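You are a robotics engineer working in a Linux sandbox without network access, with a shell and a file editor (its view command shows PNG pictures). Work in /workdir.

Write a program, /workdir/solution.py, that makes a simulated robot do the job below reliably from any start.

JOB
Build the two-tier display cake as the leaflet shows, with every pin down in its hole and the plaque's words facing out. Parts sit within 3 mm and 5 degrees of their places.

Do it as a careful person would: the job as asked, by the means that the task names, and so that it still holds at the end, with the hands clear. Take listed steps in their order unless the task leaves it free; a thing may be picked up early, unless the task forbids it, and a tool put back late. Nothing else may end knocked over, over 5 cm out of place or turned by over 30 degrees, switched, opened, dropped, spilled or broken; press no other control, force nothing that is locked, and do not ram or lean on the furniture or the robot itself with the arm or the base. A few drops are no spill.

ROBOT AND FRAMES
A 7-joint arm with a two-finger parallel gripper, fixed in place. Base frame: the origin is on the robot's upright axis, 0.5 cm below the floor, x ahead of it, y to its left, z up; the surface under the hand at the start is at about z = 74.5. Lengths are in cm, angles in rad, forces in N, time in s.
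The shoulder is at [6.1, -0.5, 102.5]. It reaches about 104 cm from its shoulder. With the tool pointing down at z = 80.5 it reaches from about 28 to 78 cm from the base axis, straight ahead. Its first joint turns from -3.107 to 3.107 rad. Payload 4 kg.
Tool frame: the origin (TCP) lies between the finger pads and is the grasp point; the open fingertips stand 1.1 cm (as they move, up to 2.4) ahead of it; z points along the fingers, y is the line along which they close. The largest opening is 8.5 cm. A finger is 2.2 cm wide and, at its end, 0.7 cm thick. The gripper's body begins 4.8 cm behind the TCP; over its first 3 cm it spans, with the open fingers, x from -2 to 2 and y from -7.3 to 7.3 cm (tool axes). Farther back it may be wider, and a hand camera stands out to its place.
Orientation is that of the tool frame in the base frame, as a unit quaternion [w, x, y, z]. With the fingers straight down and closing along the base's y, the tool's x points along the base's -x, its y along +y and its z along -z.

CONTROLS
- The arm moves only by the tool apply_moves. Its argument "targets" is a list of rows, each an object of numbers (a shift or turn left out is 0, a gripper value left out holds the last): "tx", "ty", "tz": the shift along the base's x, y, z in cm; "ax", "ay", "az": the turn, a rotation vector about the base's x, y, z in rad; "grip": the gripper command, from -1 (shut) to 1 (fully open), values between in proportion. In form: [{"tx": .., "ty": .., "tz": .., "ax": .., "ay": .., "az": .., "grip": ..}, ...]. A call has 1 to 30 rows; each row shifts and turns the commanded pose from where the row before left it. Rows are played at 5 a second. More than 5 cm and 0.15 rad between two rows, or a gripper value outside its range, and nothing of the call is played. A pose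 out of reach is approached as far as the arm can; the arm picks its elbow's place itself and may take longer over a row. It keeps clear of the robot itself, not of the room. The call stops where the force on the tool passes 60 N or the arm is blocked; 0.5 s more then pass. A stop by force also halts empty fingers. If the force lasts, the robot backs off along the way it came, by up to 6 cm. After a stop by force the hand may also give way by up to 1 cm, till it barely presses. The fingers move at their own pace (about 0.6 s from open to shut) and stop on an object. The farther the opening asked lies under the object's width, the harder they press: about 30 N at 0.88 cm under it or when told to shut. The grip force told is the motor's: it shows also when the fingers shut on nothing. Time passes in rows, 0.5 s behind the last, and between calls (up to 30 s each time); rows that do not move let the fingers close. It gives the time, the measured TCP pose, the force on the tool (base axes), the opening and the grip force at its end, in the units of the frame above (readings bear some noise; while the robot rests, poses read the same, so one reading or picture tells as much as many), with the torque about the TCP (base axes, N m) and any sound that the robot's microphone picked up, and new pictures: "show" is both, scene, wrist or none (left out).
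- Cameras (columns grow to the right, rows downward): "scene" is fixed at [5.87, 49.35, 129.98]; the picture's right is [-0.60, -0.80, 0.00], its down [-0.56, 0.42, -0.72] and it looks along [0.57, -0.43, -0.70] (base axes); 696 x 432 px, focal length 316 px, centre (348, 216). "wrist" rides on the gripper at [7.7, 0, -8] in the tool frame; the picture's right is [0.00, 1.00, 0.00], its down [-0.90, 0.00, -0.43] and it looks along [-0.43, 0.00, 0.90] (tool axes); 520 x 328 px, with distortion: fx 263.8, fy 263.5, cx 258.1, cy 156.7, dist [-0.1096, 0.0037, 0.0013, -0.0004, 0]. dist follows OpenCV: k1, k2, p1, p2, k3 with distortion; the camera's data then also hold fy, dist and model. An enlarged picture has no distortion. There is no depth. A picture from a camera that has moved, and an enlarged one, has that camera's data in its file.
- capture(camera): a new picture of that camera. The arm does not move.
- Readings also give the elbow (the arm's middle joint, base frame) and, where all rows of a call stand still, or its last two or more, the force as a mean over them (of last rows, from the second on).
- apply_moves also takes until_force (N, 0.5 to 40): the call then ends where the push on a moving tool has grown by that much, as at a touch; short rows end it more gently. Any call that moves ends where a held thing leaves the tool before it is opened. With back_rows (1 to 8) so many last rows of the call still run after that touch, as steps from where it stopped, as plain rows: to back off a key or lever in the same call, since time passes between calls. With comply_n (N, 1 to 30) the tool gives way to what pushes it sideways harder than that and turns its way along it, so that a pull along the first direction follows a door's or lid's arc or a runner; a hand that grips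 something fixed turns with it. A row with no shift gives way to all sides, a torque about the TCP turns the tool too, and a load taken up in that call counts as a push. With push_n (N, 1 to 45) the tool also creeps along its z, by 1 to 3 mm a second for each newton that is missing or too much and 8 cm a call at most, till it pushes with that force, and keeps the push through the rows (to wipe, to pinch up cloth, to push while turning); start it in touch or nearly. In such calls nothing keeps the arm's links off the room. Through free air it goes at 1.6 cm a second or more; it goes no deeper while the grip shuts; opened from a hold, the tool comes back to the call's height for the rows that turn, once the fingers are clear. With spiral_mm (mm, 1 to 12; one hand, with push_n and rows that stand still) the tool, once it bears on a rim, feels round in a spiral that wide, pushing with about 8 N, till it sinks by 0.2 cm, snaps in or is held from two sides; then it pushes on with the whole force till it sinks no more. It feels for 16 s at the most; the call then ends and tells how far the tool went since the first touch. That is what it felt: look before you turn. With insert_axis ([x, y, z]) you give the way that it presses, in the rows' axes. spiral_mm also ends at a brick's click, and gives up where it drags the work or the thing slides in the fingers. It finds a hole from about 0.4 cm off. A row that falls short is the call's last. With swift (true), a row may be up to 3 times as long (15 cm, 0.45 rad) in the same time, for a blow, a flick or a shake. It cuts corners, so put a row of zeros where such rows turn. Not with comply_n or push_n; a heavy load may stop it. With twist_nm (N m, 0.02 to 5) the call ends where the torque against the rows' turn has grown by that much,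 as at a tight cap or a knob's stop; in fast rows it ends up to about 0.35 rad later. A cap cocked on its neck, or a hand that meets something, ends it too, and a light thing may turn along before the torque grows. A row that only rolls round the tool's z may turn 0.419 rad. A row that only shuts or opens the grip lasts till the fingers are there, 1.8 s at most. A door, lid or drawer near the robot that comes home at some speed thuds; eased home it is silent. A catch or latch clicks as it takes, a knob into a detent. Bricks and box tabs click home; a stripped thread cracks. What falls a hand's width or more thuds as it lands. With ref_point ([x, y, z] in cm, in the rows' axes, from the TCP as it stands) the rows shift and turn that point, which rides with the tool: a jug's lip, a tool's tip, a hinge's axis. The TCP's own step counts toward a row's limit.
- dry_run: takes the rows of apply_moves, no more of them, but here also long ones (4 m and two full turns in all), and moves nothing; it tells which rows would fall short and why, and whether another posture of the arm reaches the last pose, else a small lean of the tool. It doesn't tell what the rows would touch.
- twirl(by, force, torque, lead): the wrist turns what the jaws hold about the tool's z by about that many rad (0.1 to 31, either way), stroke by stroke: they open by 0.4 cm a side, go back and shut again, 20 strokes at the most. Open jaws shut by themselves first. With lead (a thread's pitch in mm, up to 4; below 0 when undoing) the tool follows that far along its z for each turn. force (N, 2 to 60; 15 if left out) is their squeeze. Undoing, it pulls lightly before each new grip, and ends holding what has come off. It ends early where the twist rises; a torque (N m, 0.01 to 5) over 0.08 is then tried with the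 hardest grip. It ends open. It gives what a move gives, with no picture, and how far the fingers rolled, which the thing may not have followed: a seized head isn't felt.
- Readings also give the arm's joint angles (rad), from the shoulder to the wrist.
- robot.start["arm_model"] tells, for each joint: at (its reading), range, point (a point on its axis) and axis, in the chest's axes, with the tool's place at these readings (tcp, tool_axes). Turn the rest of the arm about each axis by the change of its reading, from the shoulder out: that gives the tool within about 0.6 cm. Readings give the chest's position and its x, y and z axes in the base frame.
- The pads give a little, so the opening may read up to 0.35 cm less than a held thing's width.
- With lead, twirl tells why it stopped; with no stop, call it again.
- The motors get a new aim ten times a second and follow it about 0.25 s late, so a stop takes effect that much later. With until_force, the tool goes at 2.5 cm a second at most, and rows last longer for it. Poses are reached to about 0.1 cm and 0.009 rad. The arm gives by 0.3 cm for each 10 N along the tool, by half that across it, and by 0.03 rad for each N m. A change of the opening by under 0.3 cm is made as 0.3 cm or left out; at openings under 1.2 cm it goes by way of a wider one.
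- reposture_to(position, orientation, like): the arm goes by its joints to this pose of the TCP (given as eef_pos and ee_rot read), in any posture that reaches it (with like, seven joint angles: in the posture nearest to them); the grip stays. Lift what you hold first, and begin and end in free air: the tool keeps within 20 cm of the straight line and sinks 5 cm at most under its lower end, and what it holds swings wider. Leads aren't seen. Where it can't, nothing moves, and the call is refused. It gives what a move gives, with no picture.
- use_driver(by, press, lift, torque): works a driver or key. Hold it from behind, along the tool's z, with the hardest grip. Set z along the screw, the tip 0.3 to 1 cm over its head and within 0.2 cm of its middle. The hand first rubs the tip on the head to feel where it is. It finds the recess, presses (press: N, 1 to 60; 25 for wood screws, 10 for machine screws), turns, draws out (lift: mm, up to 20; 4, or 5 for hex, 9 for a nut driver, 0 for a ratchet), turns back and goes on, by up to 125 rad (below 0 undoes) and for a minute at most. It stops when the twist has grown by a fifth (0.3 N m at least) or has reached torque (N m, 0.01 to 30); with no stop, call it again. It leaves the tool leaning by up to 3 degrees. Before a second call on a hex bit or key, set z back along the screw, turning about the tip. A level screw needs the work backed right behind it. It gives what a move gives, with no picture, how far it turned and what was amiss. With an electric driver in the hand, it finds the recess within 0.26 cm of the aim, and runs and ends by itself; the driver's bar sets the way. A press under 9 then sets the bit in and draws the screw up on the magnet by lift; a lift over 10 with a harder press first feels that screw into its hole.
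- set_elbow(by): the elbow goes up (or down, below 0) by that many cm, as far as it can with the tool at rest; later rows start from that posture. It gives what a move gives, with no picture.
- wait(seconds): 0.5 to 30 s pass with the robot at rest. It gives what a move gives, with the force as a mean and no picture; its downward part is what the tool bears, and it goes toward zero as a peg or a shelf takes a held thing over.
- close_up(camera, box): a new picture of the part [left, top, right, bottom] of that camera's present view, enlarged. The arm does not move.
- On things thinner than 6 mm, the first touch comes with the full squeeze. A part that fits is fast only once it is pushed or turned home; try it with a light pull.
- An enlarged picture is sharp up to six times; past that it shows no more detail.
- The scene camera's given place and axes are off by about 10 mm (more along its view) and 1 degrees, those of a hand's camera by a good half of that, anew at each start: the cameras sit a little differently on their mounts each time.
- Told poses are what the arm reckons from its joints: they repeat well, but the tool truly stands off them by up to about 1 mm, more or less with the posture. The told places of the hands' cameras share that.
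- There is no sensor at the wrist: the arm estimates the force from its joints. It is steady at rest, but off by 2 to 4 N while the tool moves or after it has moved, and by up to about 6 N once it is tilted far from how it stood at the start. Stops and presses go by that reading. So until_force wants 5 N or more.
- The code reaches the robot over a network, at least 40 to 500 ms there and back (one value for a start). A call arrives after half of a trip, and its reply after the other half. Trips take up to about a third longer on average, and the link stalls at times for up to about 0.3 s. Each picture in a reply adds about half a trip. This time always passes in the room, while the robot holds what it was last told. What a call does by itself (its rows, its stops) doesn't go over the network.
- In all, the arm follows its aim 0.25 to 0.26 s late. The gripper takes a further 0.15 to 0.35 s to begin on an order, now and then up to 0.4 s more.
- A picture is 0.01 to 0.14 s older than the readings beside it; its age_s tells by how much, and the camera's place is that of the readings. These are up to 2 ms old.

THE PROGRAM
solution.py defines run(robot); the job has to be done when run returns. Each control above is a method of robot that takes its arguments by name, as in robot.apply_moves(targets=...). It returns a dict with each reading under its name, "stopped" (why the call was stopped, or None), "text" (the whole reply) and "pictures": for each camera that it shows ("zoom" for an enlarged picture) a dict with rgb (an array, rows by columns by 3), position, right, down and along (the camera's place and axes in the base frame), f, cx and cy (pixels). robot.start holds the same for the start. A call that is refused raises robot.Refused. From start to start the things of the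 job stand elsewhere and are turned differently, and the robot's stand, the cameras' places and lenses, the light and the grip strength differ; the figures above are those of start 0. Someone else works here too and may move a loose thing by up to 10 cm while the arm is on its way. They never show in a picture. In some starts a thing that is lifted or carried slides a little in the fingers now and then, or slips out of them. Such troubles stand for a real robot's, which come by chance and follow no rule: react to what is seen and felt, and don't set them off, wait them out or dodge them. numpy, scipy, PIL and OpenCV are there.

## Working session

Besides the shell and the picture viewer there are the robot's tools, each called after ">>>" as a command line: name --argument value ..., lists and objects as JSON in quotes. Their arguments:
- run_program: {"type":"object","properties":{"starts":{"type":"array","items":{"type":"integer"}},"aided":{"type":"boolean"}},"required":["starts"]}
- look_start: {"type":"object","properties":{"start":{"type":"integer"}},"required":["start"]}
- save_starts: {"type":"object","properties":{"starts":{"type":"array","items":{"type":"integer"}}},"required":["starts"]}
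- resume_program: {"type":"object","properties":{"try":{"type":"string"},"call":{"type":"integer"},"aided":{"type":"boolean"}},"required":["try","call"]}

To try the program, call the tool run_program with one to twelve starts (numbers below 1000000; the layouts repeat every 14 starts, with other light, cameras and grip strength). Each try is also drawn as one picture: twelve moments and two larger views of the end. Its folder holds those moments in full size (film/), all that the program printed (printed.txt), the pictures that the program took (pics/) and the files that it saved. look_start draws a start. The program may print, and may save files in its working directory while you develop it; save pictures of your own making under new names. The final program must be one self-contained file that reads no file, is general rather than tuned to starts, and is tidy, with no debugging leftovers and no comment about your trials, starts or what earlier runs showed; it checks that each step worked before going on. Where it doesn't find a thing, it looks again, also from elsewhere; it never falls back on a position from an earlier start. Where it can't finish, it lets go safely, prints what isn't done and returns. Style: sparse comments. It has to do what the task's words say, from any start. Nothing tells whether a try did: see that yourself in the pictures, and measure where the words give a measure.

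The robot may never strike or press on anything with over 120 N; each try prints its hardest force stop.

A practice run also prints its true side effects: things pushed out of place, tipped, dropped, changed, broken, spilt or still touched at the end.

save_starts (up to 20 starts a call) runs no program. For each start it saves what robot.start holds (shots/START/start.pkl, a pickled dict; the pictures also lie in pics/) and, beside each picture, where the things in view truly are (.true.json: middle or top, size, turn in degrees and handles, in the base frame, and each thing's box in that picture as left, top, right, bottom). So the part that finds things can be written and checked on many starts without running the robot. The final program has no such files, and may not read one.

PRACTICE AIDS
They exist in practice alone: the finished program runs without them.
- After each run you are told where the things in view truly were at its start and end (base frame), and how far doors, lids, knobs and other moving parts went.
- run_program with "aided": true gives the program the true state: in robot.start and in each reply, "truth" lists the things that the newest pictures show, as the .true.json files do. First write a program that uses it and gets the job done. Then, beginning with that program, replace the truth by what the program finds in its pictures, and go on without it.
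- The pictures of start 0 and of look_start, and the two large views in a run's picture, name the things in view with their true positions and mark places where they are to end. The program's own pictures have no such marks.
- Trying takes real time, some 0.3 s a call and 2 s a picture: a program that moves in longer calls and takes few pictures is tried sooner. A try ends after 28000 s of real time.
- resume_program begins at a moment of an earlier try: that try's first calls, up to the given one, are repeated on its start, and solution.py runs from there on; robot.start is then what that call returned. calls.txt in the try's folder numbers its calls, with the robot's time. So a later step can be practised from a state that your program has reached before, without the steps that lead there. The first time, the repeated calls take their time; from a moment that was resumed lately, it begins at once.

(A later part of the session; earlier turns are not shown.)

View /workdir/dev/a.png

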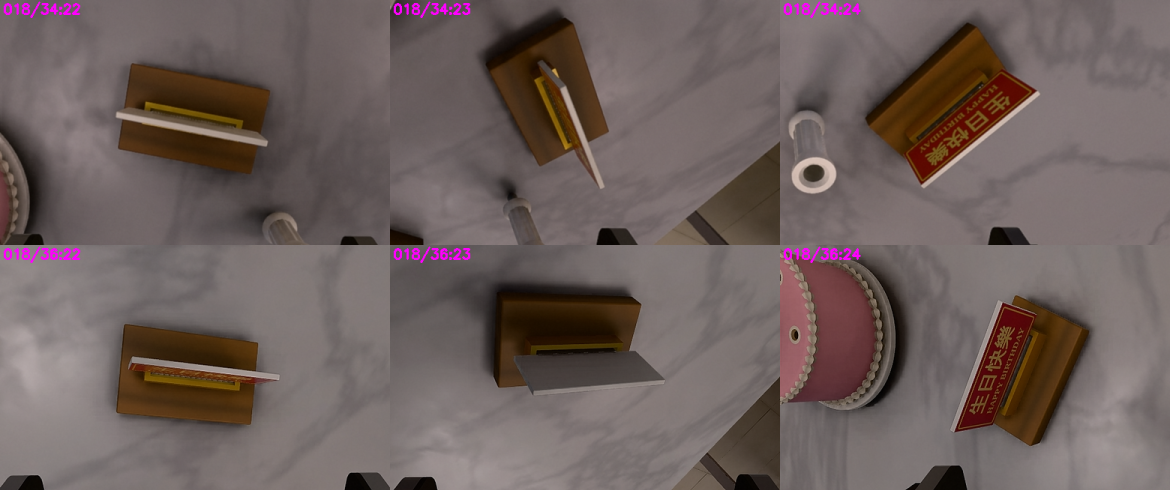

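```bash
cd /workdir && wc -l dev/src/*.py && cat dev/build.sh
```

```text
  124 dev/src/10_base.py
  157 dev/src/20_arm.py
  202 dev/src/30_view.py
  255 dev/src/40_shape.py
   94 dev/src/50_chart.py
   92 dev/src/60_move.py
  101 dev/src/70_cake.py
  142 dev/src/72_find.py
   98 dev/src/74_measure.py
  175 dev/src/76_scene.py
  139 dev/src/80_plan.py
  114 dev/src/85_survey.py
  296 dev/src/90_job.py
 1989 total
#!/bin/bash
# build.sh [extra files]  -> solution.py
cd /workdir; cat dev/src/*.py "$@" > solution.py; python3 -m py_compile solution.py && wc -l solution.py
```

```bash
cd /workdir && cat dev/src/10_base.py dev/src/20_arm.py dev/src/30_view.py
```

```text
"""Builds the two-tier display cake. Lengths in cm, angles in rad, base frame unless named."""
from contextlib import suppress
from dataclasses import dataclass
from functools import cached_property, lru_cache
from itertools import combinations, islice, product

import cv2
import numpy as np
from scipy.optimize import least_squares
from scipy.spatial.transform import Rotation

AHEAD, LEFT, UP = np.eye(3)
NOTHING = np.empty((0, 3))
rad = np.radians
norm = np.linalg.norm
outer = np.multiply.outer


class Setback(Exception):
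    """A step did not work and may be tried again."""


# ---------------------------------------------------------------- geometry

def unit(v):
    return v / np.maximum(norm(v, axis=-1, keepdims=True), 1e-12)


def dot(a, b):
    return np.sum(a * b, -1)


def rot(vector):
    return Rotation.from_rotvec(vector).as_matrix()


def rotvec(matrix):
    return Rotation.from_matrix(matrix).as_rotvec()


def rot_z(angle):
    return rot(outer(angle, UP))


def heading(angle):
    return np.stack([np.cos(angle), np.sin(angle), np.zeros_like(angle)], -1)


def bearing(v):
    return np.arctan2(v[..., 1], v[..., 0])


def circle(count):
    return np.arange(count) * 2 * np.pi / count


def wrap(angle):
    return (angle + np.pi) % (2 * np.pi) - np.pi


def angle_between(a, b):
    return np.arccos(np.clip(dot(unit(a), unit(b)), -1, 1))


def swing(a, b):
    """Rotation vector of the shortest turn from direction a to direction b."""
    return unit(np.cross(a, b) + 1e-9 * AHEAD) * angle_between(a, b)[..., None]


def at_height(point, z):
    return point * [1, 1, 0] + outer(z, UP)


def flat_distance(a, b):
    return norm((a - b)[..., :2], axis=-1)


def ramp(value, zero, one):
    return np.clip((value - zero) / (one - zero), 0, 1)


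def every(*choices):
    """All combinations of the choices, as one flat array for each."""
    return [grid.ravel() for grid in np.meshgrid(*choices, indexing="ij")]


def meeting_points(origins, rays):
    """Where rays (views, ..., 3) from several origins come closest, and by how much they miss."""
    across = np.eye(3) - rays[..., :, None] * rays[..., None, :]
    origins = np.reshape(origins, (-1,) + (1,) * (rays.ndim - 2) + (3,))
    points = np.linalg.solve(across.sum(0) + 1e-9 * np.eye(3), (across @ origins[..., None]).sum(0))[..., 0]
    return points, norm(np.cross(points - origins, rays), axis=-1).max(0)


class Pose:
    """One rigid pose, or an array of them."""

    def __init__(self, p=np.zeros(3), R=np.eye(3)):
        count = np.broadcast_shapes(np.shape(p)[:-1], np.shape(R)[:-2])
        self.p, self.R = p + np.zeros(count + (3,)), R + np.zeros(count + (3, 3))
        self.x, self.y, self.z = self.R[..., 0], self.R[..., 1], self.R[..., 2]

    @staticmethod
    def gather(poses):
        return Pose(np.vstack([pose.p.reshape(-1, 3) for pose in poses]),
                    np.vstack([pose.R.reshape(-1, 3, 3) for pose in poses]))

    def __getitem__(self, index):
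        return Pose(self.p[index], self.R[index])

    def __matmul__(self, other):
        return Pose(self.p + dot(self.R, other.p[..., None, :]), self.R @ other.R)

    def inverse(self):
        back = np.swapaxes(self.R, -1, -2)
        return Pose(-dot(back, self.p[..., None, :]), back)

    def shifted(self, shift):
        return Pose(self.p + shift, self.R)

    def carry(self, points):
        return self.p[..., None, :] + points @ np.swapaxes(self.R, -1, -2)


# ---------------------------------------------------------------- arm

TOOL_DOWN = np.diag([1.0, -1.0, -1.0])
FULL_OPENING = 8.5


class Kinematics:
    """Predicts what the arm can reach and how its joints follow a path."""

    def __init__(self, start):
        model = start["arm_model"]
        origin, axes = np.array(start["chest position"]), np.array(start["chest axes"])
        self.zero = np.array(model["at"])
        self.limits = np.array(model["range"])
        self.points = origin + np.array(model["point"]) @ axes
        self.axes = unit(np.array(model["axis"]) @ axes)
        self.tcp = origin + np.array(model["tcp"]) @ axes
        self.tool = (np.array(model["tool_axes"]) @ axes).T
        self.shoulder = at_height(self.points[0], self.points[1, 2])
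        self.upper = norm(self.points[3] - self.points[1])
        self.fore = norm(self.points[5] - self.points[3])
        self.hand = norm(self.tcp - self.points[5])

    def forward(self, joints):
        turn, shift, points, axes = np.eye(3), np.zeros(3), [], []
        for point, axis, step in zip(self.points, self.axes, rot(self.axes * (joints - self.zero)[:, None])):
            points.append(turn @ point + shift)
            axes.append(turn @ axis)
            shift = shift + turn @ (point - step @ point)
            turn = turn @ step
        return Pose(turn @ self.tcp + shift, turn @ self.tool), np.array(points), np.array(axes)

    def follow(self, joints, path):
        """Joint angles at the end of a path, or None if a joint runs out or the elbow sinks."""
        for aim in path:
            for _ in range(3):
                tool, points, axes = self.forward(joints)
                J = np.vstack([np.cross(axes, tool.p - points).T / 100, axes.T])
                error = np.r_[(aim.p - tool.p) / 100, rotvec(aim.R @ tool.R.T)]
                joints = joints + J.T @ np.linalg.solve(J @ J.T + 1e-5 * np.eye(6), error)
            slack = np.minimum(joints - self.limits[:, 0], self.limits[:, 1] - joints).min()
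            if slack < 0.02 or norm(error) > 0.004 or joints[5] < 0.1 or points[3, 2] < self.shoulder[2] - 8:
                return None
        return joints

    def posture(self, pose):
        """The elbow-up arm at poses: shoulder to wrist, shoulder to elbow, and the wrist's three angles."""
        span = pose.p - self.hand * pose.z - self.shoulder
        length = norm(span, axis=-1, keepdims=True)
        along = span / length
        cos = np.clip((self.upper ** 2 + length ** 2 - self.fore ** 2) / (2 * self.upper * length), -1, 1)
        elbow = self.upper * (along * cos + unit(UP - along * along[..., 2:]) * np.sqrt(1 - cos ** 2))
        hinge = unit(np.cross(span - elbow, pose.z))
        outward = np.cross(pose.z, hinge)
        return (span, elbow, angle_between(hinge, np.cross(UP, along)), angle_between(span - elbow, pose.z),
                np.arctan2(dot(pose.y, outward), dot(pose.x, outward)))

    def slack(self, pose):
        """How far poses lie inside the working range; below 0 they are outside."""
        span, elbow, forearm_roll, bend, hand_roll = self.posture(pose)
        length = norm(span, axis=-1)
        return np.min([(self.upper + self.fore - 1.0 - length) / 15, (length - 27) / 15,
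                       (dot(elbow, heading(bearing(span))) - 4) / 15, bend - 0.3, self.limits[5, 1] - 0.1 - bend,
                       2.3 - forearm_roll, 2.75 - abs(hand_roll), 2.2 - abs(bearing(span))], axis=0)

    def drawn_in(self, pose, margin=0.7):
        """Poses, moved toward the robot if they lie beyond its reach."""
        span = self.posture(pose)[0]
        most = np.sqrt(np.maximum((self.upper + self.fore - margin) ** 2 - span[..., 2:] ** 2, 1))
        level = at_height(span, 0)
        return pose.shifted(-unit(level) * np.maximum(norm(level, axis=-1, keepdims=True) - most, 0))

    def split(self, pose):
        """A pose as azimuth, radius, height, lean (two values) and twist about the tool."""
        azimuth = bearing(pose.p - self.shoulder)
        local = rot_z(-azimuth) @ pose.R
        lean = swing(-UP, local[:, 2])
        roll = self.posture(pose)[4]
        twist = roll + wrap(bearing((rot(-lean) @ local)[:, 0]) - roll)
        return np.array([azimuth, flat_distance(pose.p, self.shoulder), pose.p[2], lean[0], lean[1], twist])

    def join(self, values):
        azimuth, radius, z, lean_x, lean_y, twist = np.asarray(values, float).T
        return Pose(at_height(self.shoulder + radius[..., None] * heading(azimuth), z),
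                    rot_z(azimuth) @ rot(np.stack([lean_x, lean_y, 0 * z], -1)) @ rot_z(twist) @ TOOL_DOWN)

    def arc(self, a, b, fineness=1):
        """Poses from one split pose to another, one for each row."""
        change = np.abs(b - a)
        length = norm([change[0] * max(a[1], b[1]), change[1], change[2]])
        count = int(fineness * max(length / 4.0, (change[0] + norm(change[3:5]) + change[5]) / 0.14)) + 1
        return self.join(np.linspace(a, b, count + 1)[1:])

    def tidy_joints(self, pose):
        """Joint angles for a pose with the elbow up and no joint wound up."""
        joints = np.array([0, 0.5, 0, 1.4, 0, 1.2, 0])
        goal = self.split(pose)
        joints[0] = wrap(goal[0] - self.split(self.forward(joints)[0])[0]) / self.axes[0, 2]
        reached = self.follow(joints, self.arc(self.split(self.forward(joints)[0]), goal))
        return joints if reached is None else reached


def line(start, end, step=3.0):
    """Poses on the straight way between two poses, one for each row."""
    shift, turn = end.p - start.p, rotvec(end.R @ start.R.T)
    count = int(max(norm(shift) / step, norm(turn) / 0.145)) + 1
    share = np.arange(1, count + 1)[:, None] / count
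    return Pose(start.p + share * shift, rot(share * turn) @ start.R)


class Arm:
    """Plays poses on the robot and keeps its latest readings; load outlines what it holds, in the tool frame."""

    def __init__(self, robot):
        self.robot, self.load, self.slipped = robot, NOTHING, False
        self.note(robot.start)

    def note(self, reply):
        self.pose = Pose(reply["eef_pos"], Rotation.from_quat(np.roll(reply["ee_rot"], -1)).as_matrix())
        self.joints = np.array(reply["joint angles"], float)
        self.opening = reply["gripper_width"]
        self.stopped = reply.get("stopped")
        self.slipped |= "left the tool" in (self.stopped or "")

    def play(self, path, **options):
        """Moves through the poses; false if the robot stopped on the way."""
        path = list(path)
        for first in range(0, len(path), 28):
            poses = list(line(self.pose, path[first], 4.8)) + path[first + 1:first + 28]
            rows = [dict(zip(("tx", "ty", "tz", "ax", "ay", "az"), np.r_[b.p - a.p, rotvec(b.R @ a.R.T)].tolist()))
                    for a, b in zip([self.pose] + poses, poses)]
            try:
                self.note(self.robot.apply_moves(targets=rows[:30], **options))
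            except self.robot.Refused as refusal:
                raise Setback(f"a move was refused ({refusal})") from refusal
            if self.stopped or norm(self.pose.p - poses[-1].p) > 1.0:
                return False
        return True

    def slide(self, goal, step=2.0, **options):
        return self.play(line(self.pose, goal, step), **options)

    def set_opening(self, width):
        grip = float(np.clip(2 * width / FULL_OPENING - 1, -1, 1))
        self.note(self.robot.apply_moves(targets=[{"grip": grip}] * 3))
        self.slipped = False

    def reposture(self, pose, joints):
        orientation = np.roll(Rotation.from_matrix(pose.R).as_quat(), 1)
        self.note(self.robot.reposture_to(position=pose.p.tolist(), orientation=orientation.tolist(),
                                          like=joints.tolist()))

    def raise_elbow(self):
        with suppress(self.robot.Refused):
            self.note(self.robot.set_elbow(by=20))


# ---------------------------------------------------------------- pictures

# Hue in degrees (from, to), saturation (from, to) and brightness against the table's (from, to).
COLOURS = {
    "red": (-28, 16, 0.62, 2, 0.1, 9),
    "green": (60, 135, 0.24, 2, 0.15, 9),
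    "orange": (15, 42, 0.45, 2, 0.25, 9),
    "gold": (34, 60, 0.42, 2, 0.6, 9),
    "blue": (190, 250, 0.4, 2, 0.1, 9),
    "pink": (-50, 28, 0.1, 0.42, 0.85, 9),
    "wood": (2, 42, 0.3, 2, 0.1, 1.05),
    "bright orange": (15, 42, 0.5, 2, 0.95, 9),
    "white": (-200, 200, -1, 0.38, 0.25, 9),
    "pale": (-200, 200, -1, 0.42, 0.15, 9),
    "any": (-200, 200, -1, 2, 0.1, 9),
    "plain": (-200, 200, -1, 0.17, 0.25, 9),
    "bare": (-200, 200, -1, 0.14, 0.72, 9),
}


def finger_tip(opening):
    return 2.4 - 1.3 * (max(opening - 0.9, 0) / 7.6) ** 2.4


def hand_boxes(opening):
    """The hand as boxes (x, y and z ranges) in the tool frame: fingers, linkage, body."""
    half, tip = opening / 2, finger_tip(opening)
    fingers = [(-1.1, 1.1, half, half + 0.7, tip - 0.6, tip), (-1.1, 1.1, half, half + 1.35, tip - 4.2, tip - 0.6)]
    linkage = [(-1.4, 1.4, half, half + 3.1, tip - 6.0, tip - 4.1), (-1.8, 1.8, 0, half / 2 + 5.2, -9.0, -4.4)]
    body = [(-3.8, 3.8, -3.8, 3.8, -35, -10), (-5.3, -3, -1.7, 1.7, -12, -8.3),
            (5.5, 9.4, -2.1, 2.1, -11.5, -8.4), (3, 7.6, -4.5, 4.5, -16.6, -13.4)]
    mirror = np.array([1, 1, -1, -1, 1, 1])
    return np.r_[fingers, fingers * mirror], np.r_[linkage, linkage * mirror], np.array(body)


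def box_points(box, spacing=99.0):
    """Points on the faces of a box."""
    ranges = np.reshape(box, (3, 2))
    points = np.stack(every(*[np.linspace(a, b, int(abs(b - a) / spacing) + 2) for a, b in ranges]), -1)
    return points[(points[..., None] == ranges).any((1, 2))]


class Mount:
    """How a camera truly sits against its told place, in its own axes."""

    def __init__(self):
        self.set(np.zeros(6))

    def set(self, values):
        self.shift, self.turn = values[:3], rot(values[3:])


def grey_of(picture):
    """The colour in which a picture shows the grey table."""
    pixels = picture["rgb"][::3, ::3].reshape(-1, 3).astype(float)
    high, low = pixels.max(1), pixels.min(1)
    plain = (low > 0.72 * high) & (high > 0.75 * np.median(high)) & (high < 245)
    return np.median(pixels[plain] if plain.sum() > 100 else pixels, 0) + 1


class View:
    """A picture with its camera model; colours are scaled so that the table is about 1."""

    def __init__(self, picture, mount, cast=None, opening=FULL_OPENING, load=NOTHING):
        self.picture, self.mount, self.tool, self.opening, self.load = picture, mount, None, opening, load
        self.told = Pose(picture["position"], np.array([picture["right"], picture["down"], picture["along"]]).T)
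        self.focal = np.array([picture["f"], picture.get("fy") or picture["f"]])
        self.middle = np.array([picture["cx"], picture["cy"]]) - 0.5
        self.dist = np.array(picture["dist"], float) if "dist" in picture else np.zeros(5)
        self.size = np.array(picture["rgb"].shape[1::-1])
        grey = grey_of(picture)
        grey = grey if cast is None else cast * grey.mean() / cast.mean()
        self.rgb = cv2.GaussianBlur((picture["rgb"] / grey).astype(np.float32), (0, 0), 0.7)
        self.layers = {"light": self.rgb.mean(2)}

    @property
    def origin(self):
        return self.told.p + self.told.R @ self.mount.shift

    @property
    def axes(self):
        return self.told.R @ self.mount.turn

    def distort(self, xy):
        if not self.dist.any():
            return xy
        k1, k2, p1, p2, k3 = self.dist
        x, y = xy[..., 0], xy[..., 1]
        r2 = np.minimum(x * x + y * y, 2.6)
        scale = 1 + r2 * (k1 + r2 * (k2 + r2 * k3))
        return np.stack([x * scale + 2 * p1 * x * y + p2 * (r2 + 2 * x * x),
                         y * scale + 2 * p2 * x * y + p1 * (r2 + 2 * y * y)], -1)

    def project(self, points):
        local = (points - self.origin) @ self.axes
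        return self.distort(np.clip(local[..., :2] / np.maximum(local[..., 2:], 1e-3), -5, 5)) * self.focal + self.middle

    def ray(self, pixels):
        xy = seen = (pixels - self.middle) / self.focal
        for _ in range(15):
            xy = xy + seen - self.distort(xy)
        return unit(np.concatenate([xy, np.ones_like(xy[..., :1])], -1) @ self.axes.T)

    def on_level(self, pixels, z):
        ray = self.ray(pixels)
        return self.origin + ray * ((z - self.origin[2]) / np.minimum(ray[..., 2], -1e-3))[..., None]

    def scale(self, point):
        """Pixels to the cm at a point."""
        return self.focal[0] / max((point - self.origin) @ self.axes[:, 2], 4.0)

    def sample(self, image, pixels):
        """An image's values at pixels; 0 outside of it."""
        flat = pixels.reshape(-1, 2).astype(np.float32)
        where = np.pad(flat, ((0, 512 - len(flat) % 512), (0, 0))).reshape(-1, 512, 2)
        values = cv2.remap(image, where, None, cv2.INTER_LINEAR).reshape((-1,) + image.shape[2:])
        return values[:len(flat)].reshape(pixels.shape[:-1] + image.shape[2:])

    def layer(self, colour):
        """How well each pixel matches a named colour, from 0 to 1."""
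        if colour not in self.layers:
            hue, saturation, value = cv2.split(cv2.cvtColor(self.rgb, cv2.COLOR_RGB2HSV))
            h0, h1, s0, s1, v0, v1 = COLOURS[colour]
            off = abs((hue - (h0 + h1) / 2 + 180) % 360 - 180) - (h1 - h0) / 2
            match = (ramp(off, 2, -2) * ramp(np.minimum(saturation - s0, s1 - saturation), -0.04, 0.04)
                     * ramp(np.minimum(value - v0, v1 - value), -0.05, 0.05))
            self.layers[colour] = match.astype(np.float32)
        return self.layers[colour]

    def contrast(self, pixels, others):
        a, b = self.sample(self.rgb, pixels), self.sample(self.rgb, others)
        return np.tanh(7 * norm(a - b, axis=-1) / (norm(a + b, axis=-1) + 0.3))

    def blot(self, image, points):
        cv2.fillConvexPoly(image, cv2.convexHull(self.project(points).round().astype(np.int32)), 0)

    @cached_property
    def free(self):
        """1 where the hand does not hide the scene."""
        image = np.ones(self.rgb.shape[:2], np.float32)
        if self.tool is not None:
            fingers, linkage, _ = hand_boxes(self.opening - 0.2)
            for box in np.r_[fingers, linkage[::2]] + [-0.15, 0.15, 0, 0, 0, 0.15]:
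                self.blot(image, self.tool.carry(box_points(box)))
        if len(self.load):
            self.blot(image, self.tool.carry(self.load))
        return image

    def sees(self, points):
        return self.sample(self.free, self.project(points)) > 0.99

    def holes(self, near):
        """Pixels of the small dark holes in bright surfaces at about the distance of a point."""
        scale = self.scale(near)
        green = self.rgb[..., 1]
        width = min(int(3.2 * scale), 200) | 1
        ground = cv2.medianBlur(np.clip(green * 100, 1, 255).astype(np.uint8), width) / 100
        shade = green / ground
        weight = ramp(shade, 0.92, 0.78)
        count, labels, stats, _ = cv2.connectedComponentsWithStats((weight > 0.1).astype(np.uint8))
        found = []
        for label in range(1, count):
            x, y, w, h, area = stats[label]
            box = np.s_[y:y + h, x:x + w]
            whole = min(x, y, self.size[0] - x - w, self.size[1] - y - h) > 1 and self.free[box].all()
            if whole and 0.08 < area / scale ** 2 < 3 and area > 0.55 * w * h and shade[box].min() < 0.6 \
                    and ground[box].mean() > 0.62:
                moments = cv2.moments(weight[box] * (labels[box] == label))
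                found.append([x + moments["m10"] / moments["m00"], y + moments["m01"] / moments["m00"]])
        return np.reshape(found, (-1, 2))


class Camera:
    """The camera on the hand."""

    def __init__(self, robot, arm):
        self.robot, self.arm, self.mount, self.casts = robot, arm, Mount(), {}
        self.first = View(robot.start["pictures"]["wrist"], self.mount)
        self.on_tool = arm.pose.inverse() @ self.first.told

    def view(self, reply, name, load=NOTHING):
        view = View(reply["pictures"][name], self.mount, self.casts.get(name), self.arm.opening, load)
        tool = view.told @ self.on_tool.inverse()
        view.tool = self.arm.pose = Pose(tool.p, rot(rotvec(tool.R)))
        return view

    def wide(self):
        return self.view(self.robot.capture(camera="wrist"), "wrist", self.arm.load)

    def close(self, point, radius):
        """An enlarged picture of what lies within a radius of a point."""
        like = self.first
        point = (like.told @ (self.arm.pose @ self.on_tool).inverse() @ Pose(point)).p
        half = like.size * np.clip(radius * like.scale(point) / like.size[1], 0.08, 0.45)
        middle = np.clip(like.project(point), half + 1, like.size - half - 1)
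        return self.view(self.robot.close_up(camera="wrist", box=np.r_[middle - half, middle + half].tolist()), "zoom")

    def learn_colours(self, views, point):
        self.casts = {"wrist": np.median([grey_of(view.picture) for view in views], 0),
                      "zoom": grey_of(self.close(point, 99).picture)}
```

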